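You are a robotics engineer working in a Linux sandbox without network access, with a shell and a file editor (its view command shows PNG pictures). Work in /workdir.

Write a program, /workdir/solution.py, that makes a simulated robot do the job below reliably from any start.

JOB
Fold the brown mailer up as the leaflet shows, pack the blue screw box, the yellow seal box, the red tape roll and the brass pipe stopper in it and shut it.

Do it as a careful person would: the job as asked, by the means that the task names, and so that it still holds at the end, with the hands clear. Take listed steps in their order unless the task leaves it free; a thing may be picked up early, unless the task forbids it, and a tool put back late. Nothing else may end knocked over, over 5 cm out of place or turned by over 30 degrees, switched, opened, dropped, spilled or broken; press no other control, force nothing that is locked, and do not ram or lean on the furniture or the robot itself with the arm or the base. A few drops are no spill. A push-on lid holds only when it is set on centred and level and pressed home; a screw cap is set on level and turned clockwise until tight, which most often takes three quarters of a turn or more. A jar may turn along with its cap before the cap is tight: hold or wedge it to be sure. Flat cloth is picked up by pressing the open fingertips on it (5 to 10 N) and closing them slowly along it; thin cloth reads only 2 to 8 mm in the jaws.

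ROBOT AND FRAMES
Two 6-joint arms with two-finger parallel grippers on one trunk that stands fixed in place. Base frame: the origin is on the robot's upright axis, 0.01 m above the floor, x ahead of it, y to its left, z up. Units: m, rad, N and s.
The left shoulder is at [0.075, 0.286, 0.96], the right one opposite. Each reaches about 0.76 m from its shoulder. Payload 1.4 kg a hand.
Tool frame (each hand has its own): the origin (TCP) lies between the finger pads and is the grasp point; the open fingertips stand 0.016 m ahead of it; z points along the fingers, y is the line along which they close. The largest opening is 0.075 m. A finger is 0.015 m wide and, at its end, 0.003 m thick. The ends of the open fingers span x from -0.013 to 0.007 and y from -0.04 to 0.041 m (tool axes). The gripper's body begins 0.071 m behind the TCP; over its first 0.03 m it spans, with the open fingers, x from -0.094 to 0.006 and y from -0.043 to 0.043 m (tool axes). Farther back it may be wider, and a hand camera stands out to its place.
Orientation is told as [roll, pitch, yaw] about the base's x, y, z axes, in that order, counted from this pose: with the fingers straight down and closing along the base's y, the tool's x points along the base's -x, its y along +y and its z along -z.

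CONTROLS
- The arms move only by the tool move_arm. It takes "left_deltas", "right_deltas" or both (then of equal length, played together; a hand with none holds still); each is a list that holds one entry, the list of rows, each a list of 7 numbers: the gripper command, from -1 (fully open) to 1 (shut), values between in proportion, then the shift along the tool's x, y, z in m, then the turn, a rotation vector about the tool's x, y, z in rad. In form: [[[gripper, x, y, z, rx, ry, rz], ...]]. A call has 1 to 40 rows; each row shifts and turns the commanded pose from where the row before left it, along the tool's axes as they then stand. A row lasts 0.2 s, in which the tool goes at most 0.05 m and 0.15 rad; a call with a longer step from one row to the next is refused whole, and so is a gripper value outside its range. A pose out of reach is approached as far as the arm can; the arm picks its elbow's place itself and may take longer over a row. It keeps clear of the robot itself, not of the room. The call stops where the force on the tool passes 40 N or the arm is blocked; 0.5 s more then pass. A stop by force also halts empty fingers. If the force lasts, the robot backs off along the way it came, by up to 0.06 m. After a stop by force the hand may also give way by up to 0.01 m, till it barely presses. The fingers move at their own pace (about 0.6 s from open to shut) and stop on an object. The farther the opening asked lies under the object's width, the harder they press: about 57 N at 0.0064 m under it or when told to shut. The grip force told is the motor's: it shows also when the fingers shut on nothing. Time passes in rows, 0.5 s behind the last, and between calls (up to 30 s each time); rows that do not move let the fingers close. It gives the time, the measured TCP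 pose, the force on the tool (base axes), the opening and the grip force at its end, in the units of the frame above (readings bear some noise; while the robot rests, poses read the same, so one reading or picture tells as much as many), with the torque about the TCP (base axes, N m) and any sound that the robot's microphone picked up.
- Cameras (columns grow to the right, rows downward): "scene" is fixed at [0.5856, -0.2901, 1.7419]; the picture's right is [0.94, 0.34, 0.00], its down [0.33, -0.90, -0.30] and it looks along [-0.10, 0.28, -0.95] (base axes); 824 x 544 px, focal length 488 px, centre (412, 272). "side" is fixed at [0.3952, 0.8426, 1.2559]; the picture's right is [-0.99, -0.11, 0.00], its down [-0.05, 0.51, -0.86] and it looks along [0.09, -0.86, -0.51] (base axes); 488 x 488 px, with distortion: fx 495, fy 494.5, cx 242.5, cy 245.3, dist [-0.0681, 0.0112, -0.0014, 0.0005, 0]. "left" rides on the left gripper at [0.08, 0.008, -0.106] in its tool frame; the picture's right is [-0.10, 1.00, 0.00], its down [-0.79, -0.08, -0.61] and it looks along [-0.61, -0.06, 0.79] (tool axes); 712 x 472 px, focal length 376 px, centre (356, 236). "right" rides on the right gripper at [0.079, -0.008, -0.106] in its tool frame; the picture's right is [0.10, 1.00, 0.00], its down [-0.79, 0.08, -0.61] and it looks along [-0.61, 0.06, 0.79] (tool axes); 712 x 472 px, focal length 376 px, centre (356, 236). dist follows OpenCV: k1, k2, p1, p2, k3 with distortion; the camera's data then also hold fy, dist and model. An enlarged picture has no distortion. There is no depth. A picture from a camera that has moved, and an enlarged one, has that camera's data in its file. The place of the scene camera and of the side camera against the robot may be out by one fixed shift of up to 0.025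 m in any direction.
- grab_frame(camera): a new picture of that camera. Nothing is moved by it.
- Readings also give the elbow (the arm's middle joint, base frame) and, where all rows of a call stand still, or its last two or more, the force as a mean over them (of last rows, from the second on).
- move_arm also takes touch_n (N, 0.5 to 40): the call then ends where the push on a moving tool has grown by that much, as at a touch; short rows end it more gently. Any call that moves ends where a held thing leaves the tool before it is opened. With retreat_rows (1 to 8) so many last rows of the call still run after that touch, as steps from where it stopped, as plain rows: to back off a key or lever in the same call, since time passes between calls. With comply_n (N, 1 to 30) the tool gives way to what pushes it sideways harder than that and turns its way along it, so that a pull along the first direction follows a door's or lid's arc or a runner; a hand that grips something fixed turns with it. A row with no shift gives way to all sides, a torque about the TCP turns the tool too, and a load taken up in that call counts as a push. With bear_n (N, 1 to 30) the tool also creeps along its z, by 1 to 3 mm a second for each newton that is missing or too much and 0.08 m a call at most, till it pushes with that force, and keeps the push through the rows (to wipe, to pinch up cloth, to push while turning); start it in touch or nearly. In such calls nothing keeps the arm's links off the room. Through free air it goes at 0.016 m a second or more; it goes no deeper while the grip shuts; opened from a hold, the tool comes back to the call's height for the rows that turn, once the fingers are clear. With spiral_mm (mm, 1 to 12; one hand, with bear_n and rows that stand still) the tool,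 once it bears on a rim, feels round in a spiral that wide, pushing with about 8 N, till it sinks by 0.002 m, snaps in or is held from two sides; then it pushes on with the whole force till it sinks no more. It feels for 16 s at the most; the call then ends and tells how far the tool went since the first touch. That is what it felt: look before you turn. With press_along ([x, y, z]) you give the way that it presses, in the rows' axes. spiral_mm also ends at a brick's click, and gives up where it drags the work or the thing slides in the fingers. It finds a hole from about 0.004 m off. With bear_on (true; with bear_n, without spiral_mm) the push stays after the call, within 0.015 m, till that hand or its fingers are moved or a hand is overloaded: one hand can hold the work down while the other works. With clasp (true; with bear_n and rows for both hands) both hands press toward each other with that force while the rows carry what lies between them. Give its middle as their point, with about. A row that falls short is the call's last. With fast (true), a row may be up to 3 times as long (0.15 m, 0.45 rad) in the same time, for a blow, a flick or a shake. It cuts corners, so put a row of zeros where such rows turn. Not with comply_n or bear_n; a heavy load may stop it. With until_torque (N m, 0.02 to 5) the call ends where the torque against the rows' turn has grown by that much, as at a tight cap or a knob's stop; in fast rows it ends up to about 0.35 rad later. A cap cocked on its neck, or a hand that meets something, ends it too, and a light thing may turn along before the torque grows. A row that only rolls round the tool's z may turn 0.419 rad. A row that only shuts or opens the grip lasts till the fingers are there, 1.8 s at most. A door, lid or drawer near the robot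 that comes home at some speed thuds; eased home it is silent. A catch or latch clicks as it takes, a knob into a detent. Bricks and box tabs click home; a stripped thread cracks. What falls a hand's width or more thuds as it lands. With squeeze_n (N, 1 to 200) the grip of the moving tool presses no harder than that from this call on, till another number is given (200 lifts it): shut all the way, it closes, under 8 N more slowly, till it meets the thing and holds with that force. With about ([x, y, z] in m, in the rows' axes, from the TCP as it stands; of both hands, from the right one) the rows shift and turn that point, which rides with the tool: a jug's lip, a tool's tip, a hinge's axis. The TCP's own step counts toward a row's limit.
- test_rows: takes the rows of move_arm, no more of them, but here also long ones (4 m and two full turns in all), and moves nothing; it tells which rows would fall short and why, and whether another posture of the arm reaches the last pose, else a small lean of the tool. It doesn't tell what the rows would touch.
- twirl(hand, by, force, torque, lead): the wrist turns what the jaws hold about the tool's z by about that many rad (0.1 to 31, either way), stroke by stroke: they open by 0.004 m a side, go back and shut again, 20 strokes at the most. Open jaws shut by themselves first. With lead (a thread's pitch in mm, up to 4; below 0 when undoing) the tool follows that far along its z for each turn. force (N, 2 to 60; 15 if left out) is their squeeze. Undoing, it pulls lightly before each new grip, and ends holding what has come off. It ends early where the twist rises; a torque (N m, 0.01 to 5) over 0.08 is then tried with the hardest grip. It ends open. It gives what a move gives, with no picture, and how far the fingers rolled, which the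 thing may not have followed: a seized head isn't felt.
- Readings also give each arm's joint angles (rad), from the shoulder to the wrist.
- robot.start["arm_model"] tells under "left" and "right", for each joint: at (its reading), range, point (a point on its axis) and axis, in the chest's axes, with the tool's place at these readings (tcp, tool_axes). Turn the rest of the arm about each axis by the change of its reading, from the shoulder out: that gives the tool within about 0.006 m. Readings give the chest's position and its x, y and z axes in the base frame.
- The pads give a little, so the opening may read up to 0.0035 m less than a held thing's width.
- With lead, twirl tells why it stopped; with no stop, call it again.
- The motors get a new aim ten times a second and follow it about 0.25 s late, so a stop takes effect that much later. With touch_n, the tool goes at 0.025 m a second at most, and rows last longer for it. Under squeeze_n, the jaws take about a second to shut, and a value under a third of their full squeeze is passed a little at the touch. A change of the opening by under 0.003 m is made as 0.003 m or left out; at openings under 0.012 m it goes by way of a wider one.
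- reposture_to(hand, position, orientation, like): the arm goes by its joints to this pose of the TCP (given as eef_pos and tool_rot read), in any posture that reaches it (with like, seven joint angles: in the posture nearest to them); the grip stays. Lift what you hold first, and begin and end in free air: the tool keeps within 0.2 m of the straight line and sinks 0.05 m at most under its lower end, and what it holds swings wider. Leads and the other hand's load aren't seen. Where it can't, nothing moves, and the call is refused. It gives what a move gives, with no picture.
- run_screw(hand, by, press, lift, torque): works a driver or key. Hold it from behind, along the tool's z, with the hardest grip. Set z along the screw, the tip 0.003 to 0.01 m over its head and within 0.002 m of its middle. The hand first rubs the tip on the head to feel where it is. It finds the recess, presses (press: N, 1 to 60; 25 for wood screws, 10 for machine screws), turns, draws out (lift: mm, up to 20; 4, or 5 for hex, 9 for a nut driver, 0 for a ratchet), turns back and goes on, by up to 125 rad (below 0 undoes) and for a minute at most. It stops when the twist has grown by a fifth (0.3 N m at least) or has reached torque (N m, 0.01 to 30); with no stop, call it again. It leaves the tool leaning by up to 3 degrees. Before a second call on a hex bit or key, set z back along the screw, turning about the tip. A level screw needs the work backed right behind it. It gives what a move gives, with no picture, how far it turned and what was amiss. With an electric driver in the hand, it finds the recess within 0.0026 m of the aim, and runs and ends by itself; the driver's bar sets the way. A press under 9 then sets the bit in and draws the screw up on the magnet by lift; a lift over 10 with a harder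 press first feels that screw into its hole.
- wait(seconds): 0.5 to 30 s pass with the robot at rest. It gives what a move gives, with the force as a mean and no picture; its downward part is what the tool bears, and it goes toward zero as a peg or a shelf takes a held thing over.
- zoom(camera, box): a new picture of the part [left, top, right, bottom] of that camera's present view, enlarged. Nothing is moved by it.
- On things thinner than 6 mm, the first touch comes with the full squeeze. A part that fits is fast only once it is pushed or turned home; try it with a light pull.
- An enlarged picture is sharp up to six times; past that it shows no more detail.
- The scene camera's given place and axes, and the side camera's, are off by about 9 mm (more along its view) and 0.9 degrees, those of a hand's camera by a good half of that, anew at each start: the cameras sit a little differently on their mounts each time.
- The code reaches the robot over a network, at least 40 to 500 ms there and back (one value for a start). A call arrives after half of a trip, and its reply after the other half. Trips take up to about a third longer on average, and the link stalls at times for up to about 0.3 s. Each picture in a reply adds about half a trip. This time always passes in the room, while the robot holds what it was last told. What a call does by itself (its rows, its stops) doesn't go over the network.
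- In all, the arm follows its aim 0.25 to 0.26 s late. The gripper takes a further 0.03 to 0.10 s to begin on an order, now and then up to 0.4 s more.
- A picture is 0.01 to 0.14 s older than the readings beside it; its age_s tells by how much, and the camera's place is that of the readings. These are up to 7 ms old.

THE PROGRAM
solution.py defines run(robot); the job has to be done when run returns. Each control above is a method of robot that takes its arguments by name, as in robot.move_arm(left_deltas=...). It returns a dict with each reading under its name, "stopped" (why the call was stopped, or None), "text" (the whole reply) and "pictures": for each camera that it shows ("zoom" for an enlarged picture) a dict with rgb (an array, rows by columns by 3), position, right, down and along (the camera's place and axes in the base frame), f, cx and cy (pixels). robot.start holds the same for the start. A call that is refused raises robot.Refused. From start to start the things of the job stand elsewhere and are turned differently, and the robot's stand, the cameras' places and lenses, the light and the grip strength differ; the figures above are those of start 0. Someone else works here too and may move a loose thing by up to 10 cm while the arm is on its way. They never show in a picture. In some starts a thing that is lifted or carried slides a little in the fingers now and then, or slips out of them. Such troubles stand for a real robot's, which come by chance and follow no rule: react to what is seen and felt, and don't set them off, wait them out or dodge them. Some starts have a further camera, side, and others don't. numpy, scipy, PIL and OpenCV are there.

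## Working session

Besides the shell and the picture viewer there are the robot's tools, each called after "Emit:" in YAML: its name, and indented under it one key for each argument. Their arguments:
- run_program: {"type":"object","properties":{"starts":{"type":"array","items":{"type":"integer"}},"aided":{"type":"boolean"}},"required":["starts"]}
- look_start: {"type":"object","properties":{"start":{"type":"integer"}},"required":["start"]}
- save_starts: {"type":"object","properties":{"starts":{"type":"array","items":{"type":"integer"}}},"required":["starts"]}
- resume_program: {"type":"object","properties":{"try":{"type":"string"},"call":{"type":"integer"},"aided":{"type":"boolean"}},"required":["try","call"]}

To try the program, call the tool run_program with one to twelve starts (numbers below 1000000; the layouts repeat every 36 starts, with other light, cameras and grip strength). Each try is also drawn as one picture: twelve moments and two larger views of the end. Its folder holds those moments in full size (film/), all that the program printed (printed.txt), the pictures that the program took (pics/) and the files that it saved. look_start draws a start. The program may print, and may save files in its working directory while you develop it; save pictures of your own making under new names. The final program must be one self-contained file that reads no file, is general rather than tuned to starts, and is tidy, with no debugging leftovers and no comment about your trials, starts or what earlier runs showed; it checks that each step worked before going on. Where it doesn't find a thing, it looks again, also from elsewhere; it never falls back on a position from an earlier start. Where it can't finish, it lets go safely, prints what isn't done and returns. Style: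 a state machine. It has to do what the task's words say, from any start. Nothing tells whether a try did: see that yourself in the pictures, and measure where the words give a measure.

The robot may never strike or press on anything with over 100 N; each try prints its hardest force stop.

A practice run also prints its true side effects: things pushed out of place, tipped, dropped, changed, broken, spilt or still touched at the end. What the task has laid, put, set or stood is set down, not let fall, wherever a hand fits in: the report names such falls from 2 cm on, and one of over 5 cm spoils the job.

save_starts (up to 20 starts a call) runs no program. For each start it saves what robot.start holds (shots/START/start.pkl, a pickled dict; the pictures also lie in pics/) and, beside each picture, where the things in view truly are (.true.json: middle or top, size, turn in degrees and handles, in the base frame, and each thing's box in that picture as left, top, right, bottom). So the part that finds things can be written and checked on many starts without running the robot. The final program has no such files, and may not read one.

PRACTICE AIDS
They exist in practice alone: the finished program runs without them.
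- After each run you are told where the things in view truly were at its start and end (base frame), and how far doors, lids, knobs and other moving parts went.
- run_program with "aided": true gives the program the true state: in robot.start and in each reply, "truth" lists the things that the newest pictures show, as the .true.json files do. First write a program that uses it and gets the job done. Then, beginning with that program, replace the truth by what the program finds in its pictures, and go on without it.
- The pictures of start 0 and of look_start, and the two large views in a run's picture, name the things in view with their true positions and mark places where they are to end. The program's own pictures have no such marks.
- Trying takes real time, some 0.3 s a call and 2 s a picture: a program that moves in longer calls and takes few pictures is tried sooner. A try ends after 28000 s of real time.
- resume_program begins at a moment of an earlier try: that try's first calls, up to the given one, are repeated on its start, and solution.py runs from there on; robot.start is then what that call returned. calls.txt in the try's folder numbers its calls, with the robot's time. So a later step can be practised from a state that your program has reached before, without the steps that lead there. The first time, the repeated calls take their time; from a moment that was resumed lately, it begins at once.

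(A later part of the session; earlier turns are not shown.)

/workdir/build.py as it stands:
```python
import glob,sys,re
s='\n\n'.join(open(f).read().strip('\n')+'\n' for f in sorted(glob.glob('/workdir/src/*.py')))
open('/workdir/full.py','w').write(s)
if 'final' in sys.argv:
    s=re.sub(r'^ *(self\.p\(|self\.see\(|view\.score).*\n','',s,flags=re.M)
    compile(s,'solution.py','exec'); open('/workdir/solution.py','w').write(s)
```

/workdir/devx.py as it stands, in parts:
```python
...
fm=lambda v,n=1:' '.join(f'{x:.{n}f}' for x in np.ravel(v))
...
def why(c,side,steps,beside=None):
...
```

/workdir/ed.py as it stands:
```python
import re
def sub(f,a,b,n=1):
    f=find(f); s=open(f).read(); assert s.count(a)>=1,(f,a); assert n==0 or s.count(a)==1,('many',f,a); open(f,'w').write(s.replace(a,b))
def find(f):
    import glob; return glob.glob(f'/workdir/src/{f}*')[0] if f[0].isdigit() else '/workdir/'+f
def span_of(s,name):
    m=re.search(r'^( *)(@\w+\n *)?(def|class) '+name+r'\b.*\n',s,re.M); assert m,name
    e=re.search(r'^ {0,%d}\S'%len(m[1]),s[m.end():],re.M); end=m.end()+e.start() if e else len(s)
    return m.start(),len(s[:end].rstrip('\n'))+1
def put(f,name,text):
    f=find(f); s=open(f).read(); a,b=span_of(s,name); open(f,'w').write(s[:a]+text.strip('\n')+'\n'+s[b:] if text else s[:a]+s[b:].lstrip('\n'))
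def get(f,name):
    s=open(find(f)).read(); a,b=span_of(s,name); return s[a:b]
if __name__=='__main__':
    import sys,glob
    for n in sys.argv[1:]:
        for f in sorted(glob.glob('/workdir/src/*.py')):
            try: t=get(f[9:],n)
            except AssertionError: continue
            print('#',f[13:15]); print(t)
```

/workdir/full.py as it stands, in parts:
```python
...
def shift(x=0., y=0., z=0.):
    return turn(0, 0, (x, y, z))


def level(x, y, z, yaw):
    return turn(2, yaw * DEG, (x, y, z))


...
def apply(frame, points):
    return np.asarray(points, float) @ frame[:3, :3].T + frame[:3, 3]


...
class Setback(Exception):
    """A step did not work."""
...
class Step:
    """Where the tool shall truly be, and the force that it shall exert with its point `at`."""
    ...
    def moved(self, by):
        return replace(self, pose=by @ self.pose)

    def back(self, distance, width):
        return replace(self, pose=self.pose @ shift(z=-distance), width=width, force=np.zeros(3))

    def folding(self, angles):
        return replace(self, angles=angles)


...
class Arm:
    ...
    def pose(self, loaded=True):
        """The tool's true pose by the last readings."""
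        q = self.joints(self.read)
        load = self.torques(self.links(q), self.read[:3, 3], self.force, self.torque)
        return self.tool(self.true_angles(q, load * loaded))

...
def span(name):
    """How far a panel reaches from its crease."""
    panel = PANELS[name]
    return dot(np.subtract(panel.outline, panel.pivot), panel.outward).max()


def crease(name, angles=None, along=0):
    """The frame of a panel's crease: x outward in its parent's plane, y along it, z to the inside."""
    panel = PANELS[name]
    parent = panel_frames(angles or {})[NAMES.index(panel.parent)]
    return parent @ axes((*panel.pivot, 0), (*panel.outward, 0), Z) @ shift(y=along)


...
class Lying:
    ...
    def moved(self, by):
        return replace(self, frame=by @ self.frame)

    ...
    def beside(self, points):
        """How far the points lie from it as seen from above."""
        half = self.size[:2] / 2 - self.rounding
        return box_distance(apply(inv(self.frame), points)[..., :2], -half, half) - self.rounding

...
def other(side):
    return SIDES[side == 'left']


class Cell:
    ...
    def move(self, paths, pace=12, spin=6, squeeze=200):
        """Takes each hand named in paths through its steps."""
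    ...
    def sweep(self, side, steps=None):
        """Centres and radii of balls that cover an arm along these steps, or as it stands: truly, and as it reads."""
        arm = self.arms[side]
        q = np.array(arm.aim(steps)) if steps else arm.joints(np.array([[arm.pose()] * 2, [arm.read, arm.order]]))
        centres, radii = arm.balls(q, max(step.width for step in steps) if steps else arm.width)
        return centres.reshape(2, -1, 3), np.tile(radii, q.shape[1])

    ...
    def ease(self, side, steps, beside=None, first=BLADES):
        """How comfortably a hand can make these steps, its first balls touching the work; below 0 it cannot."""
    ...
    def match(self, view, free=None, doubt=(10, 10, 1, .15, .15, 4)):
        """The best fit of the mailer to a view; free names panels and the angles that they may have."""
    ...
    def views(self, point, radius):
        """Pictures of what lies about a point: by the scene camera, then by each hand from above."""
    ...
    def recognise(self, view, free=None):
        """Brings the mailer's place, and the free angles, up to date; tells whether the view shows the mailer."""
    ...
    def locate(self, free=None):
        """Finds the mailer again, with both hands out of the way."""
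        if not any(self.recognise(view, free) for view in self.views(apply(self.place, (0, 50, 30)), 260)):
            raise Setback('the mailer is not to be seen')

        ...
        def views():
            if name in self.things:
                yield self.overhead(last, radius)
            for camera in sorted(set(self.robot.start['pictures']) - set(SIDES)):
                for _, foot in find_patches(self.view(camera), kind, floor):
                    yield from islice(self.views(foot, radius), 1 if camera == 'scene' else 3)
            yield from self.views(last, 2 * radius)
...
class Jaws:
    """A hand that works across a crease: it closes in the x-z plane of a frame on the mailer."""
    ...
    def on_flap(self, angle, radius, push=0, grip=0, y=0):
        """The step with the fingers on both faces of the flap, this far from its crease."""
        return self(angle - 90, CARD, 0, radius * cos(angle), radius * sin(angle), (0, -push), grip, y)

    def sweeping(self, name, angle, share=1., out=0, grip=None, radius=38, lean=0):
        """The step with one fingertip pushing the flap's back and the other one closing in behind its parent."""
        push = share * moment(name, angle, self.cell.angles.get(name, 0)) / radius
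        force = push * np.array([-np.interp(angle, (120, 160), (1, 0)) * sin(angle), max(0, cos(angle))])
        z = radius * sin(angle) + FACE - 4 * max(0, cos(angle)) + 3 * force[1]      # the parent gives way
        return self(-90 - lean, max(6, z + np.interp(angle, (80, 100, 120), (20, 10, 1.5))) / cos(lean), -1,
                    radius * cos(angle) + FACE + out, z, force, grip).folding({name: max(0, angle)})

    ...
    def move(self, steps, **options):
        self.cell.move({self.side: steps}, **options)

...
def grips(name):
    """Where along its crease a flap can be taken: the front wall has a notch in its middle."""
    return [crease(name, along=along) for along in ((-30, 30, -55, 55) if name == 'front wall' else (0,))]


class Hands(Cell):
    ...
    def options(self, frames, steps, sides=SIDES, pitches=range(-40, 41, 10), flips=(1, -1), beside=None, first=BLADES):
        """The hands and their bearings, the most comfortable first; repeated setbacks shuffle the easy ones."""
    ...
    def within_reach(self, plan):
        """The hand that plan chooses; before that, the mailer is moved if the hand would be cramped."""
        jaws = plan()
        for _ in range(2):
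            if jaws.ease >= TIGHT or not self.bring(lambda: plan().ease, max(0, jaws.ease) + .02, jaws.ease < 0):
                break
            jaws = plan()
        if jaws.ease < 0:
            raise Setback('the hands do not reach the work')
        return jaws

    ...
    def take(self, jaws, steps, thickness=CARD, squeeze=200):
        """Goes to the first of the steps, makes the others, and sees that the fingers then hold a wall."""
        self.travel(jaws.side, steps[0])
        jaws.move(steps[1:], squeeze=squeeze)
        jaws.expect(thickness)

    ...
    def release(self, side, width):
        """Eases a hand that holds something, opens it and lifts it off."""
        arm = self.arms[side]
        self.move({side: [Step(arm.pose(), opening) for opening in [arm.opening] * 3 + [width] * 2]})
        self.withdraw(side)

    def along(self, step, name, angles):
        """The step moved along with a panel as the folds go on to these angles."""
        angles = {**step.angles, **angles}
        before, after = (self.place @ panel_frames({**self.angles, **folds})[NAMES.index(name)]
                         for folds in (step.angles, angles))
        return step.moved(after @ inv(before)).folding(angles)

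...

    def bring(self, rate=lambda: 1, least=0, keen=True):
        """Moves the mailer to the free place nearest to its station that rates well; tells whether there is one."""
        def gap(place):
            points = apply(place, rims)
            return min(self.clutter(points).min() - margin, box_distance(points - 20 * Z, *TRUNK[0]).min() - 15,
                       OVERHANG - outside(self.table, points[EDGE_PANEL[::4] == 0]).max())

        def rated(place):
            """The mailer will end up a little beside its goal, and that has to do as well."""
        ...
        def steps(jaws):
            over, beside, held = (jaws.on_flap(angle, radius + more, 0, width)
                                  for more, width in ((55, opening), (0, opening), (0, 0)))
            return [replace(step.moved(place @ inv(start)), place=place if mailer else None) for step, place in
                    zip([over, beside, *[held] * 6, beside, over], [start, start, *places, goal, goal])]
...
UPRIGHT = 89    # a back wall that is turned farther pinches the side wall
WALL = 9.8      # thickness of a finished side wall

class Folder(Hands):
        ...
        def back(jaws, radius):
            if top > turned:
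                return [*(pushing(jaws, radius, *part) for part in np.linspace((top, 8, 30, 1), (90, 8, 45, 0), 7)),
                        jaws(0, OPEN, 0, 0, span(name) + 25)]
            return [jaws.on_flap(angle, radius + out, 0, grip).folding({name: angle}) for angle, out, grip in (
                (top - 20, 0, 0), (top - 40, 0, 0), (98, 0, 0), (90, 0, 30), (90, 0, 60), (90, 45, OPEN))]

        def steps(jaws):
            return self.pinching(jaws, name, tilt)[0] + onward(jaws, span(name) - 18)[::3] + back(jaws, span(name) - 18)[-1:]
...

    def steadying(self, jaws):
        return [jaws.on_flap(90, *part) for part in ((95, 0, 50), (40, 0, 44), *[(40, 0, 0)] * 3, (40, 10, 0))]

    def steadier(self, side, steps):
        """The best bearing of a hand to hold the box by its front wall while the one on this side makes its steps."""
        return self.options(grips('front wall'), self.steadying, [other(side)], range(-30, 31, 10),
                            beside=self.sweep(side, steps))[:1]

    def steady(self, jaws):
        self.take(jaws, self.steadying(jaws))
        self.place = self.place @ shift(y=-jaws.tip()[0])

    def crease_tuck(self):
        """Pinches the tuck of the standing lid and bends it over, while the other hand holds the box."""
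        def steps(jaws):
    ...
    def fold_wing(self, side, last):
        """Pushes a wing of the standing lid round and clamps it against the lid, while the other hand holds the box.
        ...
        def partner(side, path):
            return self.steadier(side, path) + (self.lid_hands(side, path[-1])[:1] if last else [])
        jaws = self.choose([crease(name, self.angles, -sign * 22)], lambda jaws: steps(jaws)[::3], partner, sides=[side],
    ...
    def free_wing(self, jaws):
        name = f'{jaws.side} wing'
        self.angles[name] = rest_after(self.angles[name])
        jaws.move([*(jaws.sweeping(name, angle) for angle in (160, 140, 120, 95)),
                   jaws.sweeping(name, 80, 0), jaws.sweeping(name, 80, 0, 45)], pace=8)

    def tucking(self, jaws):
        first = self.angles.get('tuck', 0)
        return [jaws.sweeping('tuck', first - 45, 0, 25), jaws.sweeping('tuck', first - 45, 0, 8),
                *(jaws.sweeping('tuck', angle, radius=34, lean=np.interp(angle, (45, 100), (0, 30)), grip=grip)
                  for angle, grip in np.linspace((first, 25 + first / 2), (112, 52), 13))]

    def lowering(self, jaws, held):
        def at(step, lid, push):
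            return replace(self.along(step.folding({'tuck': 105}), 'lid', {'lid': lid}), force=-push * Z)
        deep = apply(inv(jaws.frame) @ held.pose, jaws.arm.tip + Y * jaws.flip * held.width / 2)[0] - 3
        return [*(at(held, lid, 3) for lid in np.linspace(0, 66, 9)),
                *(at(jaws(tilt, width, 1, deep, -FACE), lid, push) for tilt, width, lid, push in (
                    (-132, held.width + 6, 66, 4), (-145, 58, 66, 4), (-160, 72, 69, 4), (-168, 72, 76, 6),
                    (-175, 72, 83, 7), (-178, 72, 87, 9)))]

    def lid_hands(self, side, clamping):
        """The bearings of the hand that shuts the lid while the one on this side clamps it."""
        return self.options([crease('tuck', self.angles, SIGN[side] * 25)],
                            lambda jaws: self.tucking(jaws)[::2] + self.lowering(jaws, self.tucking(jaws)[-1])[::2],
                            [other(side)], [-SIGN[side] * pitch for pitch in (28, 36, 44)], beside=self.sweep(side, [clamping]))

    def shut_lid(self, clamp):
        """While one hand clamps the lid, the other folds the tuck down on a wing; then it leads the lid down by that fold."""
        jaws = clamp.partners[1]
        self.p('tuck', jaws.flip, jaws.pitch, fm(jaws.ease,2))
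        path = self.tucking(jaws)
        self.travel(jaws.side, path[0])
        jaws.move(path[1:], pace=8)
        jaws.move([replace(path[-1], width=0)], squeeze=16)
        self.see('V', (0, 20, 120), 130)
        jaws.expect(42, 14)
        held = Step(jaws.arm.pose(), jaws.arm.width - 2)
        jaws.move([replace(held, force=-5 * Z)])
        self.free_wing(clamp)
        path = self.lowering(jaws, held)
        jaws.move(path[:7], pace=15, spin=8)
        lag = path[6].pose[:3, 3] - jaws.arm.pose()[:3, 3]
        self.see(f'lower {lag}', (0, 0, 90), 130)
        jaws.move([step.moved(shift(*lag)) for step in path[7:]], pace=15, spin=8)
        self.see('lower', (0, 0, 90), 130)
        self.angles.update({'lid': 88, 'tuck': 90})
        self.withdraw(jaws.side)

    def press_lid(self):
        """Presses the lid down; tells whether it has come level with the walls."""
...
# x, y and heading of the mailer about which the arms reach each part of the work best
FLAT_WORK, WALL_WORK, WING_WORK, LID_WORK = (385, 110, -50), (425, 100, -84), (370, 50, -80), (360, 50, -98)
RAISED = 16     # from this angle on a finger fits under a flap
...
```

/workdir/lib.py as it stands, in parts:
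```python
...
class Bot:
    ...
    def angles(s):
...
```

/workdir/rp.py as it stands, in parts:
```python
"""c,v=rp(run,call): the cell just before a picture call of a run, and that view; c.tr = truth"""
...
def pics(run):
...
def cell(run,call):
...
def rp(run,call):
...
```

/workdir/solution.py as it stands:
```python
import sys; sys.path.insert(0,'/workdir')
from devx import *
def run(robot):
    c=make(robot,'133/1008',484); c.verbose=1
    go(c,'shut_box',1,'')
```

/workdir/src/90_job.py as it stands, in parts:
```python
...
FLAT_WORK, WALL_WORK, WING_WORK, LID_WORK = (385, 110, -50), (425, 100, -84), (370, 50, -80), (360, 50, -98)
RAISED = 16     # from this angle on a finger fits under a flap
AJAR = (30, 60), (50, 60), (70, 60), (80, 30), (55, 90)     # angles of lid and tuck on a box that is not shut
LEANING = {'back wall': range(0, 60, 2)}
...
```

```bash
cd /workdir && cp -r src src_v16 && python3 - <<'E'
from ed import *
sub('70',"""WALL = 9.8 """,'''TUCKED = 66     # at this angle of the lid its tuck is well behind the front wall
WALL = 9.8 ''')
put('70','lowering','''    def lowered(self, step, lid, push=0):
        """The step moved along with the lid as that comes down to this angle."""
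        return replace(self.along(step.folding({'tuck': 105}), 'lid', {'lid': lid}), force=-push * Z)

    def lowering(self, jaws, held):
        deep = apply(inv(jaws.frame) @ held.pose, jaws.arm.tip + Y * jaws.flip * held.width / 2)[0] - 3
        return [*(self.lowered(held, lid, 6) for lid in np.linspace(self.angles.get('lid', 0), TUCKED, 9)),
                *(self.lowered(jaws(tilt, width, 1, deep, -FACE), lid, push) for tilt, width, lid, push in (
                    (-132, held.width + 6, TUCKED, 4), (-145, 58, TUCKED, 4), (-160, 72, 69, 4), (-168, 72, 76, 6),
                    (-175, 72, 83, 7), (-178, 72, 87, 9)))]

    def following(self, clamping):
        """The steps in which the hand that clamps the lid holds it against the other one, and then slips off it."""
        path = [self.lowered(clamping, lid, -3 * sin(lid)) for lid in np.linspace(self.angles.get('lid', 0), TUCKED, 9)]
        last = replace(self.lowered(clamping, TUCKED), width=30)
        return path + [last.moved(shift(*-out * self.place[:3, 0])) for out in (0, 0, 40, 85)]
''')
put('70','lid_hands','''    def lid_hand(self, clamping):
        """The best bearing of the right hand to shut the lid while the left one clamps it."""
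        jaws = self.options([crease('tuck', self.angles, SIGN['left'] * 25)],
                            lambda jaws: self.tucking(jaws)[::2] + self.lowering(jaws, self.tucking(jaws)[-1])[::2],
                            ['right'], (28, 36, 44), beside=self.sweep('left', [clamping]))[0]
        jaws.ease = min(jaws.ease, self.ease('left', self.following(clamping)[::2]))
        return jaws
''')
sub('70',"(self.lid_hands(side, path[-1])[:1] if last else [])","([self.lid_hand(path[-1])] if last else [])")
sub('70','''        jaws.move([replace(held, force=-5 * Z)])
        self.free_wing(clamp)
        path = self.lowering(jaws, held)
        jaws.move(path[:7], pace=15, spin=8)
        lag = path[6].pose[:3, 3] - jaws.arm.pose()[:3, 3]
        self.see(f'lower {lag}', (0, 0, 90), 130)
        jaws.move([step.moved(shift(*lag)) for step in path[7:]], pace=15, spin=8)
''','''        path, beside = self.lowering(jaws, held), self.following(Step(clamp.arm.pose(), 0))
        self.move({jaws.side: path[:7], clamp.side: beside[:7]}, pace=15, spin=8, squeeze=25)
        lag = path[6].pose[:3, 3] - jaws.arm.pose()[:3, 3]
        self.see(f'lower {lag} {clamp.lag(beside[6])[:3, 3]} {jaws.arm.force} {clamp.arm.force}', (0, 0, 90), 130)
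        path = [step.moved(shift(*lag)) for step in path]
        self.move({jaws.side: path[7:9], clamp.side: beside[7:9]}, pace=15, spin=8, squeeze=25)
        self.see('in', (0, 0, 90), 130)
        clamp.move(beside[9:], squeeze=25)
        self.see('off', (0, 0, 90), 130)
        jaws.move(path[9:], pace=15, spin=8)
''')
sub('90',"(360, 50, -98)","(370, 50, -102)")
E
grep -n "^SIGN" src/*.py; ./rs 133/1008 484 shut_box 1 "" "c.verbose=1; c.tries=0"
```

```text
src/30_mailer.py:5:SIGN = {'left': -1, 'right': 1}
```

Emit:
resume_program:
  try: "133_start1008"
  call: 484
  aided: true

```text
start 1008: the program ran to its end; ended at 1520 s after 3 calls; force stops 0; side effects: none; picture: runs/136_start1008/film.png
truly, at the start (base frame, m): brown mailer middle [0.387, 0.088, 0.747], turned -18.0 degrees; blue screw box middle [0.653, -0.206, 0.758], turned -65.0 degrees; brown mailer inside top [0.388, 0.092, 0.749], turned -18.0 degrees; yellow seal box middle [0.685, -0.127, 0.758], turned -65.0 degrees; red tape roll middle [0.57, -0.169, 0.758], turned -69.0 degrees; brass pipe stopper middle [0.589, -0.241, 0.76], turned -69.0 degrees; brown mailer left outer wall middle [0.267, 0.126, 0.747], turned to -0.0 degrees (shut 90.0, open 0.0); brown mailer left front ear middle [0.251, 0.039, 0.747], turned to -0.0 degrees (shut 90.0, open 0.0); brown mailer left wall top middle [0.232, 0.137, 0.747], turned to 0.0 degrees (shut 90.0, open 0.0); brown mailer front wall middle [0.36, 0.004, 0.747], turned to 0.0 degrees (shut 90.0, open 0.0); brown mailer left back ear middle [0.304, 0.206, 0.747], turned to 0.0 degrees (shut 90.0, open 0.0); brown mailer back wall middle [0.414, 0.173, 0.747], turned to -0.0 degrees (shut 90.0, open 0.0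); brown mailer left inner wall middle [0.199, 0.148, 0.747], turned to 0.0 degrees (shut 90.0, open 0.0); brown mailer right outer wall middle [0.507, 0.05, 0.747], turned to -0.0 degrees (shut 90.0, open 0.0); brown mailer left lid wing middle [0.339, 0.288, 0.747], turned to 0.0 degrees (shut 90.0, open 0.0); brown mailer right front ear middle [0.47, -0.03, 0.747], turned to -0.0 degrees (shut 90.0, open 0.0)
truly, at the end (base frame, m): brown mailer middle [0.367, 0.072, 0.747], turned -80.0 degrees; blue screw box middle [0.635, -0.202, 0.758], turned -62.0 degrees; yellow seal box middle [0.401, 0.032, 0.757], turned 13.0 degrees; red tape roll middle [0.566, -0.163, 0.758], turned -70.0 degrees; brass pipe stopper middle [0.589, -0.236, 0.76], turned -75.0 degrees; brown mailer left lid wing middle [0.404, 0.187, 0.867], turned to 0.2 degrees (shut 90.0, open 0.0); brown mailer left wall top middle [0.351, 0.161, 0.812], turned to 89.2 degrees (shut 90.0, open 0.0); brown mailer left front ear middle [0.32, 0.155, 0.778], turned to 89.5 degrees (shut 90.0, open 0.0); brown mailer left outer wall middle [0.35, 0.164, 0.78], turned to 89.6 degrees (shut 90.0, open 0.0); brown mailer left inner wall middle [0.352, 0.157, 0.78], turned to 90.1 degrees (shut 90.0, open 0.0); brown mailer tuck flap middle [0.403, 0.079, 0.943], turned to 42.0 degrees (shut 90.0, open 0.0); brown mailer front wall middle [0.311, 0.062, 0.779], turned to 89.8 degrees (shut 90.0, open 0.0); brown mailer lid middle [0.423, 0.082, 0.867], turned to 0.7 degrees (shut 90.0, open 0.0)
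truly, parts that move: brown mailer left outer wall turns from 90 (shut) to 0 (open) degrees: -0 at the start, -0 to 89.6 on the way, 89.6 at the end; brown mailer left front ear turns from 90 (shut) to 0 (open) degrees: -0 at the start, -0 to 89.5 on the way, 89.5 at the end; brown mailer left wall top turns from 90 (shut) to 0 (open) degrees: 0 at the start, 0 to 89.2 on the way, 89.2 at the end; brown mailer front wall turns from 90 (shut) to 0 (open) degrees: 0 at the start, 0 to 89.8 on the way, 89.8 at the end; brown mailer left back ear turns from 90 (shut) to 0 (open) degrees: 0 at the start, 0 to 0 on the way, 0 at the end; brown mailer back wall turns from 90 (shut) to 0 (open) degrees: -0 at the start, -0 to 89.5 on the way, 89.5 at the end; brown mailer left inner wall turns from 90 (shut) to 0 (open) degrees: 0 at the start, 0 to 90.1 on the way, 90.1 at the end; brown mailer right outer wall turns from 90 (shut) to 0 (open) degrees: -0 at the start, -0 to -0 on the way, -0 at the end
Setback in shut_box: the hands do not reach the work
```

```bash
cd /workdir && ./sl 136_start1008 shut_box 100 170
```

```text
== 484 shut_box
V0 c486 0.84/287 d -19 -1 -0 0 | tf42
bring 366 72 -80 -> False 0.02
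!! 486 the hands do not reach the work
   at shut_box fold_wing choose choose within_reach
S1 c487 failed tf42 @0 1 -0 y-0 t0 yellow:45 27 10/3/0
```

```bash
cd /workdir && cat > /tmp/b.py <<'E'
import sys; sys.path.insert(0,'/workdir')
from rp import *
c=cell('135/1008',493); c.tries=0; c.things={}; c.leaflet=None
def table(x,y,yaw,verbose=0):
    c.place=level(x,y,c.height,yaw); out=[]
    for pitch in (42,48):
        j=Jaws(c,'left',crease('left wing',c.angles,22),-1,pitch)
        st=j.sweeping('left wing',170,grip=0)
        if verbose:
            for s in c.following(st)[::2]: print(pitch,why(c,'left',[s]))
        out.append(fm(100*np.array([c.ease('left',c.following(st)[::2]),c.lid_hand(st).ease,c.steadier('left',[st])[0].ease]),0))
    print(x,y,yaw,' | '.join(out))
table(370,50,-102,1)
E
python3 /tmp/b.py
```

```text
42 lee 0.63(J6+@0) trunk 101 oth 101 clut 958 card -7:llw/34@0 q 44 92 50 42 83 44 92 50 42 83
42 lee 0.63(J5-@0o) trunk 110 oth 110 clut 958 card -7:llw/34@0 q 34 111 24 41 82 34 111 24 41 82
42 lee 0.59(J5-@0o) trunk 114 oth 114 clut 958 card -7:llw/34@0 q 30 127 -4 39 82 30 127 -4 39 82
42 lee 0.56(J5-@0o) trunk 112 oth 112 clut 958 card -7:llw/34@0 q 33 139 -36 37 83 33 139 -36 37 83
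42 lee 0.24(J4-@0o) trunk 72 oth 72 clut 958 card -7:llw/34@0 q 44 145 -71 36 85 44 145 -71 36 85
42 lee 0.27(J4-@0o) trunk 72 oth 72 clut 958 card -7:llw/34@0 q 44 145 -71 36 85 44 145 -71 36 85
42 lee 0.33(J5-@0o) trunk 90 oth 90 clut 958 card 37:T/43@0 q 41 137 -45 23 67 41 137 -45 23 67
48 lee 0.59(J6+@0) trunk 104 oth 104 clut 958 card -7:llw/34@0 q 41 92 50 48 85 41 92 50 48 85
48 lee 0.59(J6+@0o) trunk 113 oth 113 clut 958 card -7:llw/34@0 q 31 112 24 47 85 31 112 24 47 85
48 lee 0.59(J6+@0o) trunk 117 oth 117 clut 958 card -7:llw/34@0 q 26 129 -5 46 85 26 129 -5 46 85
48 lee 0.56(J3+@0) trunk 111 oth 111 clut 958 card -7:llw/34@0 q 29 143 -38 44 86 29 143 -38 44 86
48 lee 0.16(J4-@0o) trunk 65 oth 65 clut 958 card -7:llw/34@0 q 42 149 -75 43 87 42 149 -75 43 87
48 lee 0.20(J4-@0o) trunk 65 oth 65 clut 958 card -7:llw/34@0 q 42 149 -75 43 87 42 149 -75 43 87
48 lee 0.44(J5-@0o) trunk 83 oth 83 clut 958 card 43:T/43@0 q 39 143 -54 29 72 39 143 -54 29 72
370 50 -102 -33 -33 24 | -33 -33 19
```

```bash
cd /workdir && python3 - <<'E'
from ed import *
sub('70',"step.folding({'tuck': 105}), 'lid', {'lid': lid})","step.folding({'tuck': 105, 'left wing': 170}), 'lid', {'lid': lid})")
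E
python3 build.py; sed -i '$d' /tmp/b.py; cat >> /tmp/b.py <<'E'
for x in (340,365,390):
  for y in (10,50,90,130):
    for yaw in (-92,-98,-104,-110): table(x,y,yaw)
E
python3 /tmp/b.py | awk '{printf "%s%s", $1" "$2" "$3": "$4"/"$5"/"$6" "$8"/"$9"/"$10, (NR%4?" ;  ":"\n")}'
```

```text
340 10 -92: -119/-119/31 -121/-121/30 ;  340 10 -98: -9/-9/22 -107/-107/28 ;  340 10 -104: 9/8/25 3/3/20 ;  340 10 -110: 26/6/20 17/6/19
340 50 -92: -117/-117/33 -122/-122/30 ;  340 50 -98: -2/-2/23 -10/-10/28 ;  340 50 -104: 19/8/27 10/8/22 ;  340 50 -110: 25/6/23 17/6/22
340 90 -92: -106/-106/22 -115/-115/30 ;  340 90 -98: 14/7/25 2/2/20 ;  340 90 -104: 23/8/20 17/8/24 ;  340 90 -110: 21/6/25 17/6/24
340 130 -92: 14/9/23 -1/-1/31 ;  340 130 -98: 21/7/26 17/7/21 ;  340 130 -104: 21/6/22 17/6/21 ;  340 130 -110: 21/6/21 17/6/21
365 10 -92: -106/-106/25 -108/-108/37 ;  365 10 -98: 3/3/38 -1/-1/30 ;  365 10 -104: 20/20/24 14/14/31 ;  365 10 -110: 26/22/27 17/17/22
365 50 -92: -9/-9/37 -108/-108/30 ;  365 50 -98: 9/9/22 3/3/30 ;  365 50 -104: 26/22/25 17/17/20 ;  365 50 -110: 26/22/21 17/17/19
365 90 -92: 1/1/38 -7/-7/30 ;  365 90 -98: 23/20/24 13/13/31 ;  365 90 -104: 24/22/27 17/17/22 ;  365 90 -110: 22/22/23 17/17/22
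365 130 -92: 21/3/22 9/3/30 ;  365 130 -98: 22/20/25 17/17/20 ;  365 130 -104: 21/20/28 17/17/24 ;  365 130 -110: 21/21/33 17/17/29
390 10 -92: -1/-1/31 -3/-3/31 ;  390 10 -98: 14/14/39 10/10/30 ;  390 10 -104: 26/26/23 17/17/30 ;  390 10 -110: 26/26/25 17/17/21
390 50 -92: 3/3/25 -2/-2/25 ;  390 50 -98: 20/20/22 13/13/30 ;  390 50 -104: 26/25/24 17/17/19 ;  390 50 -110: 26/26/27 17/17/23
390 90 -92: 12/-113/39 5/-113/30 ;  390 90 -98: 26/23/23 17/17/30 ;  390 90 -104: 25/25/25 17/17/21 ;  390 90 -110: 22/22/21 17/17/19
390 130 -92: 26/-113/19 17/-113/30 ;  390 130 -98: 23/10/24 17/10/31 ;  390 130 -104: 21/21/27 17/17/22 ;  390 130 -110: 16/16/30 17/17/27
```

Emit:
resume_program:
  try: "133_start1008"
  call: 484
  aided: true

```text
start 1008: the program ran to its end; ended at 1628 s after 43 calls; force stops 0; side effects: none; picture: runs/137_start1008/film.png
truly, at the start (base frame, m): brown mailer middle [0.387, 0.088, 0.747], turned -18.0 degrees; blue screw box middle [0.653, -0.206, 0.758], turned -65.0 degrees; brown mailer inside top [0.388, 0.092, 0.749], turned -18.0 degrees; yellow seal box middle [0.685, -0.127, 0.758], turned -65.0 degrees; red tape roll middle [0.57, -0.169, 0.758], turned -69.0 degrees; brass pipe stopper middle [0.589, -0.241, 0.76], turned -69.0 degrees; brown mailer left outer wall middle [0.267, 0.126, 0.747], turned to -0.0 degrees (shut 90.0, open 0.0); brown mailer left front ear middle [0.251, 0.039, 0.747], turned to -0.0 degrees (shut 90.0, open 0.0); brown mailer left wall top middle [0.232, 0.137, 0.747], turned to 0.0 degrees (shut 90.0, open 0.0); brown mailer front wall middle [0.36, 0.004, 0.747], turned to 0.0 degrees (shut 90.0, open 0.0); brown mailer left back ear middle [0.304, 0.206, 0.747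], turned to 0.0 degrees (shut 90.0, open 0.0); brown mailer back wall middle [0.414, 0.173, 0.747], turned to -0.0 degrees (shut 90.0, open 0.0); brown mailer left inner wall middle [0.199, 0.148, 0.747], turned to 0.0 degrees (shut 90.0, open 0.0); brown mailer right outer wall middle [0.507, 0.05, 0.747], turned to -0.0 degrees (shut 90.0, open 0.0); brown mailer left lid wing middle [0.339, 0.288, 0.747], turned to 0.0 degrees (shut 90.0, open 0.0); brown mailer right front ear middle [0.47, -0.03, 0.747], turned to -0.0 degrees (shut 90.0, open 0.0)
truly, at the end (base frame, m): brown mailer middle [0.351, 0.048, 0.747], turned -101.0 degrees; blue screw box middle [0.635, -0.202, 0.758], turned -62.0 degrees; yellow seal box middle [0.368, -0.003, 0.757], turned -8.0 degrees; red tape roll middle [0.566, -0.163, 0.758], turned -70.0 degrees; brass pipe stopper middle [0.589, -0.236, 0.76], turned -75.0 degrees; brown mailer left wall top middle [0.367, 0.136, 0.812], turned to 89.1 degrees (shut 90.0, open 0.0); brown mailer left outer wall middle [0.368, 0.14, 0.78], turned to 89.6 degrees (shut 90.0, open 0.0); brown mailer left inner wall middle [0.367, 0.133, 0.78], turned to 90.3 degrees (shut 90.0, open 0.0); brown mailer left lid wing middle [0.366, 0.123, 0.787], turned to 103.2 degrees (shut 90.0, open 0.0); brown mailer front wall middle [0.295, 0.058, 0.779], turned to 89.3 degrees (shut 90.0, open 0.0); brown mailer tuck flap middle [0.298, 0.058, 0.779], turned to 88.3 degrees (shut 90.0, open 0.0); brown mailer right wall top middle [0.334, -0.041, 0.812], turned to 88.8 degrees (shut 90.0, open 0.0); brown mailer right front ear middle [0.303, -0.035, 0.779], turned to 89.5 degrees (shut 90.0, open 0.0); brown mailer right outer wall middle [0.333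, -0.044, 0.78], turned to 89.6 degrees (shut 90.0, open 0.0); brown mailer lid middle [0.351, 0.048, 0.81], turned to 91.3 degrees (shut 90.0, open 0.0); brown mailer right inner wall middle [0.335, -0.037, 0.78], turned to 90.6 degrees (shut 90.0, open 0.0)
truly, parts that move: brown mailer left outer wall turns from 90 (shut) to 0 (open) degrees: -0 at the start, -0 to 89.6 on the way, 89.6 at the end; brown mailer left front ear turns from 90 (shut) to 0 (open) degrees: -0 at the start, -0 to -0 on the way, -0 at the end; brown mailer left wall top turns from 90 (shut) to 0 (open) degrees: 0 at the start, 0 to 89.2 on the way, 89.1 at the end; brown mailer front wall turns from 90 (shut) to 0 (open) degrees: 0 at the start, 0 to 90 on the way, 89.3 at the end; brown mailer left back ear turns from 90 (shut) to 0 (open) degrees: 0 at the start, 0 to 0 on the way, 0 at the end; brown mailer back wall turns from 90 (shut) to 0 (open) degrees: -0 at the start, -0 to 91.2 on the way, 91.1 at the end; brown mailer left inner wall turns from 90 (shut) to 0 (open) degrees: 0 at the start, 0 to 90.3 on the way, 90.3 at the end; brown mailer right outer wall turns from 90 (shut) to 0 (open) degrees: -0 at the start, -0 to 89.6 on the way, 89.6 at the end
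The mailer is folded, packed and shut.
```

```bash
cd /workdir && ./sl 137_start1008 shut_box 100 170 | sed 's/ yellow.*//'
```

```text
== 484 shut_box
V0 c486 0.85/290 d -19 -1 -0 0 | tf42
bring 366 72 -80 -> 370 50 -102 0.16
tow 1 left 0 0.51
 c488 take in -0.5 -1.7 41.8 out 1.9 41.8 a-0.1 w2.4 F -0 -0 3
 c491 draw in -12.8 6.8 95.3 out 28.1 95.1 a-0.3 w44.2 F 0 0 1
V1 c493 0.88/287 d -2 -3 -0 0 | rlw102 tf42
choose left -1 48 -82 57 108 ease 0.15 | 1 -20 55 -56 | -1 36 25 57
 c495 take in 1.7 -0.0 40.5 out 4.1 40.5 a0.3 w2.4 F 1 1 11
 c497 fold_wing in -30.9 -1.6 9.1 out -30.9 2.3 a-90.5 w6.8 F 0 -1 0
S2 c498 sweep llw172 tf42 @-0 -0 -1 y1 t0
tuck -1 36 0.15
 c503 shut_lid in -15.9 -2.1 33.9 out -41.7 -12.4 a-119.1 w53.0 F 8 1 -1
 c504 shut_lid in -16.3 -2.4 34.8 out -38.8 -3.9 a-120.1 w44.8 F 9 -0 3
S3 c506 V llw172 l6 rlw102 tf115 @2 1 2 y2 t2
  c507 STOP stopped in row 7 (right hand): the held thing left the tool; the commanded pose is now the measured one
S4 c509 lower [ 0.4 -0.6  2. ] [ 1.2  0.5 -0.4] [-1.2 -0.6 10. ] [ 0.2  0.2 -0.3] llw172 l54 rlw102 tf115 @1 5 -1 y2 t0
S5 c511 in llw172 l69 rlw102 tf115 @2 4 0 y2 t0
  c512 STOP stopped in row 8 (right hand): the held thing left the tool; the commanded pose is now the measured one
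 c513 shut_lid in 56.0 44.9 49.7 out 55.5 37.8 a-92.1 w30.4 F 0 1 -0
S6 c514 off fw88 llw103 l72 rlw102 tf102 @-2 8 -1 y4 t0
 c515 shut_lid in -104.3 -13.7 142.2 out -106.4 70.2 a-91.6 w72.0 F 18 -4 2
S7 c516 lower l91 rlw102 tf88 @8 -13 -1 y1 t0
== 517 seat_lid
V8 c520 0.85/232 d 8 -15 0 1 | llw103 l91 tf88
choose left -1 0 0 -30 65 ease 0.37
 c522 press_lid in -29.3 0.8 -1.9 out 30.7 -1.8 a0.2 w60.0 F -2 -0 15
S9 c524 home [ 1.2  1.5 -2. ] [  1.3  -1.4 -14.4] llw103 l91 rlw102 tf88 @0 2 -1 y-1 t0
V10 c527 0.53/145 d 1 1 -0 -1 | llw103 l91 tf88
V11 c527 0.56/155 d 1 1 -0 -0 | llw103 l91 tf88
V12 c527 0.60/159 d 0 1 -0 -0 | llw103 l91 tf88
V13 c527 0.59/164 d 0 1 -0 -0 | llw103 l91 tf88
V14 c527 0.58/155 d 1 1 -0 -0 | llw103 l91 tf88
V15 c527 0.73/198 d 0 -0 -0 0 | llw103 l91 tf88
```

```bash
cd /workdir && python3 - <<'E'
from ed import *
put('70','steadying','''    def steadying(self, jaws):
        if self.covered():
            step = jaws(0, 40, 0, 0, FACE, (0, -12))
            return [step.back(60, 40), step.back(5, 40), step]
        return [jaws.on_flap(90, *part) for part in ((95, 0, 50), (40, 0, 44), *[(40, 0, 0)] * 3, (40, 10, 0))]
''')
put('70','steadier','''    def steadier(self, side, steps):
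        """The best bearing of a hand to hold the box while the one on this side makes its steps.

        It takes the front wall or, if that is covered, presses on a side wall.
        """
        frames, pitches = grips('front wall'), range(-30, 31, 10)
        if self.covered():
            frames, pitches = [level(-SIGN[side] * 90, 0, span('back wall'), -SIGN[side] * 90)], (25, 32, 39)
        return self.options(frames, self.steadying, [other(side)], pitches, beside=self.sweep(side, steps))[:1]
''')
put('70','steady','''    def steady(self, jaws):
        path = self.steadying(jaws)
        self.take(jaws, path, max(CARD, path[-1].width))
        if not self.covered():
            self.place = self.place @ shift(y=-jaws.tip()[0])
''')
sub('60','''    def bring(self, rate''','''    def covered(self):
        """Tells whether the lid has come down too far for a hand to take the front wall."""
        return self.angles.get('lid', 0) > 12

    def bring(self, rate''')
sub('60',"        for _ in range(2):\n            if jaws.ease >= TIGHT","        for _ in range(0 if self.covered() else 2):\n            if jaws.ease >= TIGHT")
sub('70','''        jaws.move(path[1:], pace=8)
        jaws.move([replace(path[-1], width=0)], squeeze=16)''','''        against = -.7 * sin(self.angles.get('lid', 0)) * np.array([1, 1, 0])       # or the box would slide
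        self.move({jaws.side: path[1:], clamp.side: [Step(clamp.arm.pose(), 0, against * step.force) for step in path[1:]]},
                  pace=8, squeeze=25)
        self.see('swept', (0, 20, 120), 130)
        jaws.move([replace(path[-1], width=0)], squeeze=16)''')
put('90','shut_box','''    def find_lid(self):
        """Finds the mailer, and gives the angle of its lid."""
        for view in self.views(apply(self.place, (0, 0, 60)), 200):
            shares = []
            for self.angles['lid'], self.angles['tuck'] in LIDS:
                shares.append(self.match(view).share + .05 * (self.angles['lid'] == 90))
            lid, _ = self.angles['lid'], self.angles['tuck'] = LIDS[np.argmax(shares)]
            folds = {'lid': range(lid - 10, lid + 11, 2), 'tuck': range(30, 80, 5), 'left wing': (103, 80, 50, 25, 0)}
            if self.recognise(view, folds if lid < TUCKED else None):
                return self.angles['lid']
        raise Setback('the mailer is not to be seen')

    def shut_box(self):
        self.station = LID_WORK
        if not self.tries or self.find_lid() < TUCKED:
            self.locate()
            self.angles['lid'] = min(self.angles.get('lid', 0), 46)     # the hand lifts it this high for the tuck to pass
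            clamp = self.fold_wing('left', True)
            self.release('right', 40)
            self.shut_lid(clamp)
        self.locate()
        home = self.press_lid()
        if self.find_lid() < 90 or not home:
            raise Setback('the lid does not stay shut')
''')
put('90','seat_lid','')
sub('90',"AJAR = (30, 60), (50, 60), (70, 60), (80, 30), (55, 90)     # angles of lid and tuck on a box that is not shut",
 "LIDS = (0, 55), (18, 65), (35, 65), (50, 60), (55, 45), (72, 100), (90, 90)     # angles at which lid and tuck come to rest")
sub('90',"(370, 50, -102)","(378, 60, -105)")
E
sed -n '/def find_lid/,/def let_go/p' src/90_job.py | tail -8; ./rs 135/1008 526 shut_box 1 "" "c.verbose=1; c.tries=1"
```

```text
            self.release('right', 40)
            self.shut_lid(clamp)
        self.locate()
        home = self.press_lid()
        if self.find_lid() < 90 or not home:
            raise Setback('the lid does not stay shut')

    def let_go(self):
```

Emit:
resume_program:
  try: "135_start1008"
  call: 526
  aided: true

```text
start 1008: the program ran to its end; ended at 1742 s after 35 calls; force stops 0; side effects: none; picture: runs/138_start1008/film.png
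truly, at the start (base frame, m): brown mailer middle [0.387, 0.088, 0.747], turned -18.0 degrees; blue screw box middle [0.653, -0.206, 0.758], turned -65.0 degrees; brown mailer inside top [0.388, 0.092, 0.749], turned -18.0 degrees; yellow seal box middle [0.685, -0.127, 0.758], turned -65.0 degrees; red tape roll middle [0.57, -0.169, 0.758], turned -69.0 degrees; brass pipe stopper middle [0.589, -0.241, 0.76], turned -69.0 degrees; brown mailer left outer wall middle [0.267, 0.126, 0.747], turned to -0.0 degrees (shut 90.0, open 0.0); brown mailer left front ear middle [0.251, 0.039, 0.747], turned to -0.0 degrees (shut 90.0, open 0.0); brown mailer left wall top middle [0.232, 0.137, 0.747], turned to 0.0 degrees (shut 90.0, open 0.0); brown mailer front wall middle [0.36, 0.004, 0.747], turned to 0.0 degrees (shut 90.0, open 0.0); brown mailer left back ear middle [0.304, 0.206, 0.747], turned to 0.0 degrees (shut 90.0, open 0.0); brown mailer back wall middle [0.414, 0.173, 0.747], turned to -0.0 degrees (shut 90.0, open 0.0); brown mailer left inner wall middle [0.199, 0.148, 0.747], turned to 0.0 degrees (shut 90.0, open 0.0); brown mailer right outer wall middle [0.507, 0.05, 0.747], turned to -0.0 degrees (shut 90.0, open 0.0); brown mailer left lid wing middle [0.339, 0.288, 0.747], turned to 0.0 degrees (shut 90.0, open 0.0); brown mailer right front ear middle [0.47, -0.03, 0.747], turned to -0.0 degrees (shut 90.0, open 0.0)
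truly, at the end (base frame, m): brown mailer middle [0.373, 0.015, 0.747], turned -91.0 degrees; blue screw box middle [0.635, -0.202, 0.758], turned -62.0 degrees; brown mailer inside top [0.377, 0.015, 0.749], turned -91.0 degrees; yellow seal box middle [0.399, -0.034, 0.757], turned 2.0 degrees; red tape roll middle [0.566, -0.163, 0.758], turned -70.0 degrees; brass pipe stopper middle [0.589, -0.236, 0.76], turned -75.0 degrees; brown mailer left wall top middle [0.373, 0.105, 0.812], turned to 88.8 degrees (shut 90.0, open 0.0); brown mailer right wall top middle [0.372, -0.075, 0.812], turned to 88.4 degrees (shut 90.0, open 0.0); brown mailer right front ear middle [0.34, -0.074, 0.779], turned to 89.8 degrees (shut 90.0, open 0.0); brown mailer left outer wall middle [0.374, 0.109, 0.78], turned to 89.6 degrees (shut 90.0, open 0.0); brown mailer left inner wall middle [0.373, 0.102, 0.78], turned to 90.6 degrees (shut 90.0, open 0.0); brown mailer right outer wall middle [0.372, -0.078, 0.78], turned to 89.6 degrees (shut 90.0, open 0.0); brown mailer left lid wing middle [0.375, 0.092, 0.787], turned to 103.2 degrees (shut 90.0, open 0.0); brown mailer right inner wall middle [0.372, -0.071, 0.78], turned to 91.0 degrees (shut 90.0, open 0.0); brown mailer right lid wing middle [0.373, -0.062, 0.786], turned to 101.9 degrees (shut 90.0, open 0.0); brown mailer right back ear middle [0.403, -0.075, 0.778], turned to 90.0 degrees (shut 90.0, open 0.0)
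truly, parts that move: brown mailer left outer wall turns from 90 (shut) to 0 (open) degrees: -0 at the start, -0 to 89.6 on the way, 89.6 at the end; brown mailer left front ear turns from 90 (shut) to 0 (open) degrees: -0 at the start, -0 to -0 on the way, -0 at the end; brown mailer left wall top turns from 90 (shut) to 0 (open) degrees: 0 at the start, 0 to 89.2 on the way, 88.8 at the end; brown mailer front wall turns from 90 (shut) to 0 (open) degrees: 0 at the start, 0 to 91.2 on the way, 89.4 at the end; brown mailer left back ear turns from 90 (shut) to 0 (open) degrees: 0 at the start, 0 to 0 on the way, 0 at the end; brown mailer back wall turns from 90 (shut) to 0 (open) degrees: -0 at the start, -0 to 91.2 on the way, 90.9 at the end; brown mailer left inner wall turns from 90 (shut) to 0 (open) degrees: 0 at the start, 0 to 90.6 on the way, 90.6 at the end; brown mailer right outer wall turns from 90 (shut) to 0 (open) degrees: -0 at the start, -0 to 89.6 on the way, 89.6 at the end
The mailer is folded, packed and shut.
```

```bash
cd /workdir && ./sl 138_start1008 shut_box 100 170 | sed 's/ yellow.*//'
```

```text
== 526 shut_box
V0 c527 0.45/136 d 0 6 -0 1 | llw103 l55 rlw102 tf45
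V1 c527 0.54/139 d -0 5 -0 1 | llw103 l55 rlw102 tf45
V2 c527 0.74/194 d 1 5 0 1 | llw103 l55 rlw102 tf45
V3 c527 0.76/202 d -0 5 0 1 | llw103 l55 rlw102 tf45
V4 c527 0.86/234 d -0 6 -0 1 | llw103 l55 rlw102 tf45
V5 c527 0.60/160 d -0 6 -0 1 | llw103 l55 rlw102 tf45
V6 c527 0.56/155 d -0 5 -0 1 | llw103 l55 rlw102 tf45
V7 c527 0.83/227 d -0 5 0 1 l=57/13 tf=43/66 llw=80/0 | llw103 l55 rlw102 tf45
V8 c528 0.90/246 d -0 0 -0 -0 | llw103 l55 rlw102 tf45
choose left -1 42 -82 25 95 ease 0.06 | -1 32 90 0 | -1 36 25 -22
 c530 take in -34.3 -25.1 -10.5 out 5.3 -12.5 a-2.9 w39.6 F -0 -1 -0
 c532 fold_wing in -30.5 0.6 3.1 out -30.7 -2.5 a-91.4 w5.6 F 3 -0 -1
S9 c534 sweep llw172 rlw102 @15 10 -1 y-4 t0
tuck -1 36 0.06
S10 c540 swept llw172 l51 rlw102 tf102 @20 19 -1 y7 t0
 c541 shut_lid in -28.8 -18.4 19.8 out -44.1 -11.2 a-116.2 w34.6 F 3 -2 0
S11 c542 V llw172 l51 rlw102 tf115 @20 20 -1 y8 t0
S12 c544 lower [ 3.4 -2.1  2.7] [-0.5  1.3 -1.5] [0.4 1.4 5.4] [ 0.1 -2.2 -3. ] llw172 l68 rlw102 tf114 @18 19 2 y7 t2
S13 c546 in llw172 l71 rlw102 tf112 @18 18 2 y7 t2
 c547 shut_lid in 52.8 5.3 29.4 out 52.3 1.3 a-91.0 w30.4 F -1 2 1
S14 c548 off llw103 l76 rlw102 tf101 @22 20 -1 y8 t0
 c549 shut_lid in -6.6 -14.8 91.8 out -60.7 45.5 a-139.5 w71.2 F 9 -3 -8
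S15 c550 lower l92 rlw102 tf88 @24 16 -1 y7 t0
V16 c554 0.85/232 d 23 14 0 8 | llw103 rlw102
choose left -1 0 0 -30 65 ease 0.29
 c556 press_lid in -29.4 3.1 -1.7 out 30.2 -1.3 a0.4 w59.6 F -0 1 16
S17 c558 home [ 0.9  2.3 -1.7] [  0.2  -0.  -14.3] llw103 l92 rlw102 tf88 @1 2 -1 y-1 t0
V18 c561 0.63/191 d 0 0 -0 -0 | llw103 rlw102
V19 c561 0.70/180 d 0 0 -0 0 | llw103 rlw102
V20 c561 0.53/141 d 0 0 -0 -0 | llw103 rlw102
V21 c561 0.55/152 d 1 0 -0 -0 | llw103 rlw102
V22 c561 0.56/157 d 1 1 -0 0 | llw103 rlw102
V23 c561 0.80/208 d 0 0 -0 -0 | llw103 rlw102
V24 c561 0.85/221 d 0 0 -0 -0 | llw103 rlw102
V25 c561 0.85/221 d 0 0 -0 -0 | llw103 rlw102
```

```bash
cd /workdir && python3 - <<'E'
from ed import *
sub('70',"return [step.back(60, 40), step.back(5, 40), step]","return [*(step.back(far, 40) for far in (60, 10, 0, -3, -3)), step]")
sub('70',"level(-SIGN[side] * 90, 0, span","level(-SIGN[side] * 87, 0, span")
E
./rs 135/1008 526 shut_box 1 "" "c.verbose=1; c.tries=1"
cat > t_shut.py <<'E'
import sys; sys.path.insert(0,'/workdir')
from rp import *
for d in sorted(sum((glob.glob(f'runs/{r}_*') for r in sys.argv[1:]),[])):
    if 'and shut' not in open(d+'/printed.txt').read(): continue
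    run=d[5:].replace('_start','/'); call=max(pics(run)); c,v=rp(run,call); c.p=lambda *a:None
    sh=[]
    for c.angles['lid'],c.angles['tuck'] in LIDS: sh.append(c.match(v).share)
    print(run,fm(100*np.array(sh),0),'  margin',fm(100*(sh[-1]-max(sh[:-2])),0),fm(100*(sh[-1]-sh[-2]),0),flush=True)
E
python3 t_shut.py 107 115 124
```

```text
107/25 49 60 56 43 48 73 77   margin 17 4
107/26 52 57 43 48 48 73 80   margin 23 6
107/27 61 69 56 57 56 69 73   margin 3 4
107/29 56 73 63 52 53 70 80   margin 6 10
107/31 58 73 58 59 41 75 74   margin 1 -2
107/32 51 68 58 43 44 66 77   margin 9 11
107/34 58 49 50 49 51 57 82   margin 25 25
107/57 74 58 56 60 57 76 78   margin 3 2
115/109 47 45 48 44 51 42 64   margin 13 21
115/113 37 51 46 42 41 58 70   margin 19 12
115/115 41 44 47 47 48 50 59   margin 11 9
115/119 45 61 58 43 43 66 78   margin 18 12
115/124 45 65 61 65 51 69 80   margin 15 11
115/131 54 44 43 43 42 58 59   margin 5 2
115/132 60 76 57 61 48 77 85   margin 9 7
115/136 68 53 55 58 57 75 76   margin 8 1
115/35 48 58 61 44 47 75 78   margin 17 2
124/112 18 23 23 19 18 25 23   margin -0 -2
124/206 55 83 75 54 52 86 76   margin -6 -10
124/217 44 48 61 61 56 70 67   margin 7 -3
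124/258 41 44 65 58 60 66 64   margin -1 -2
```

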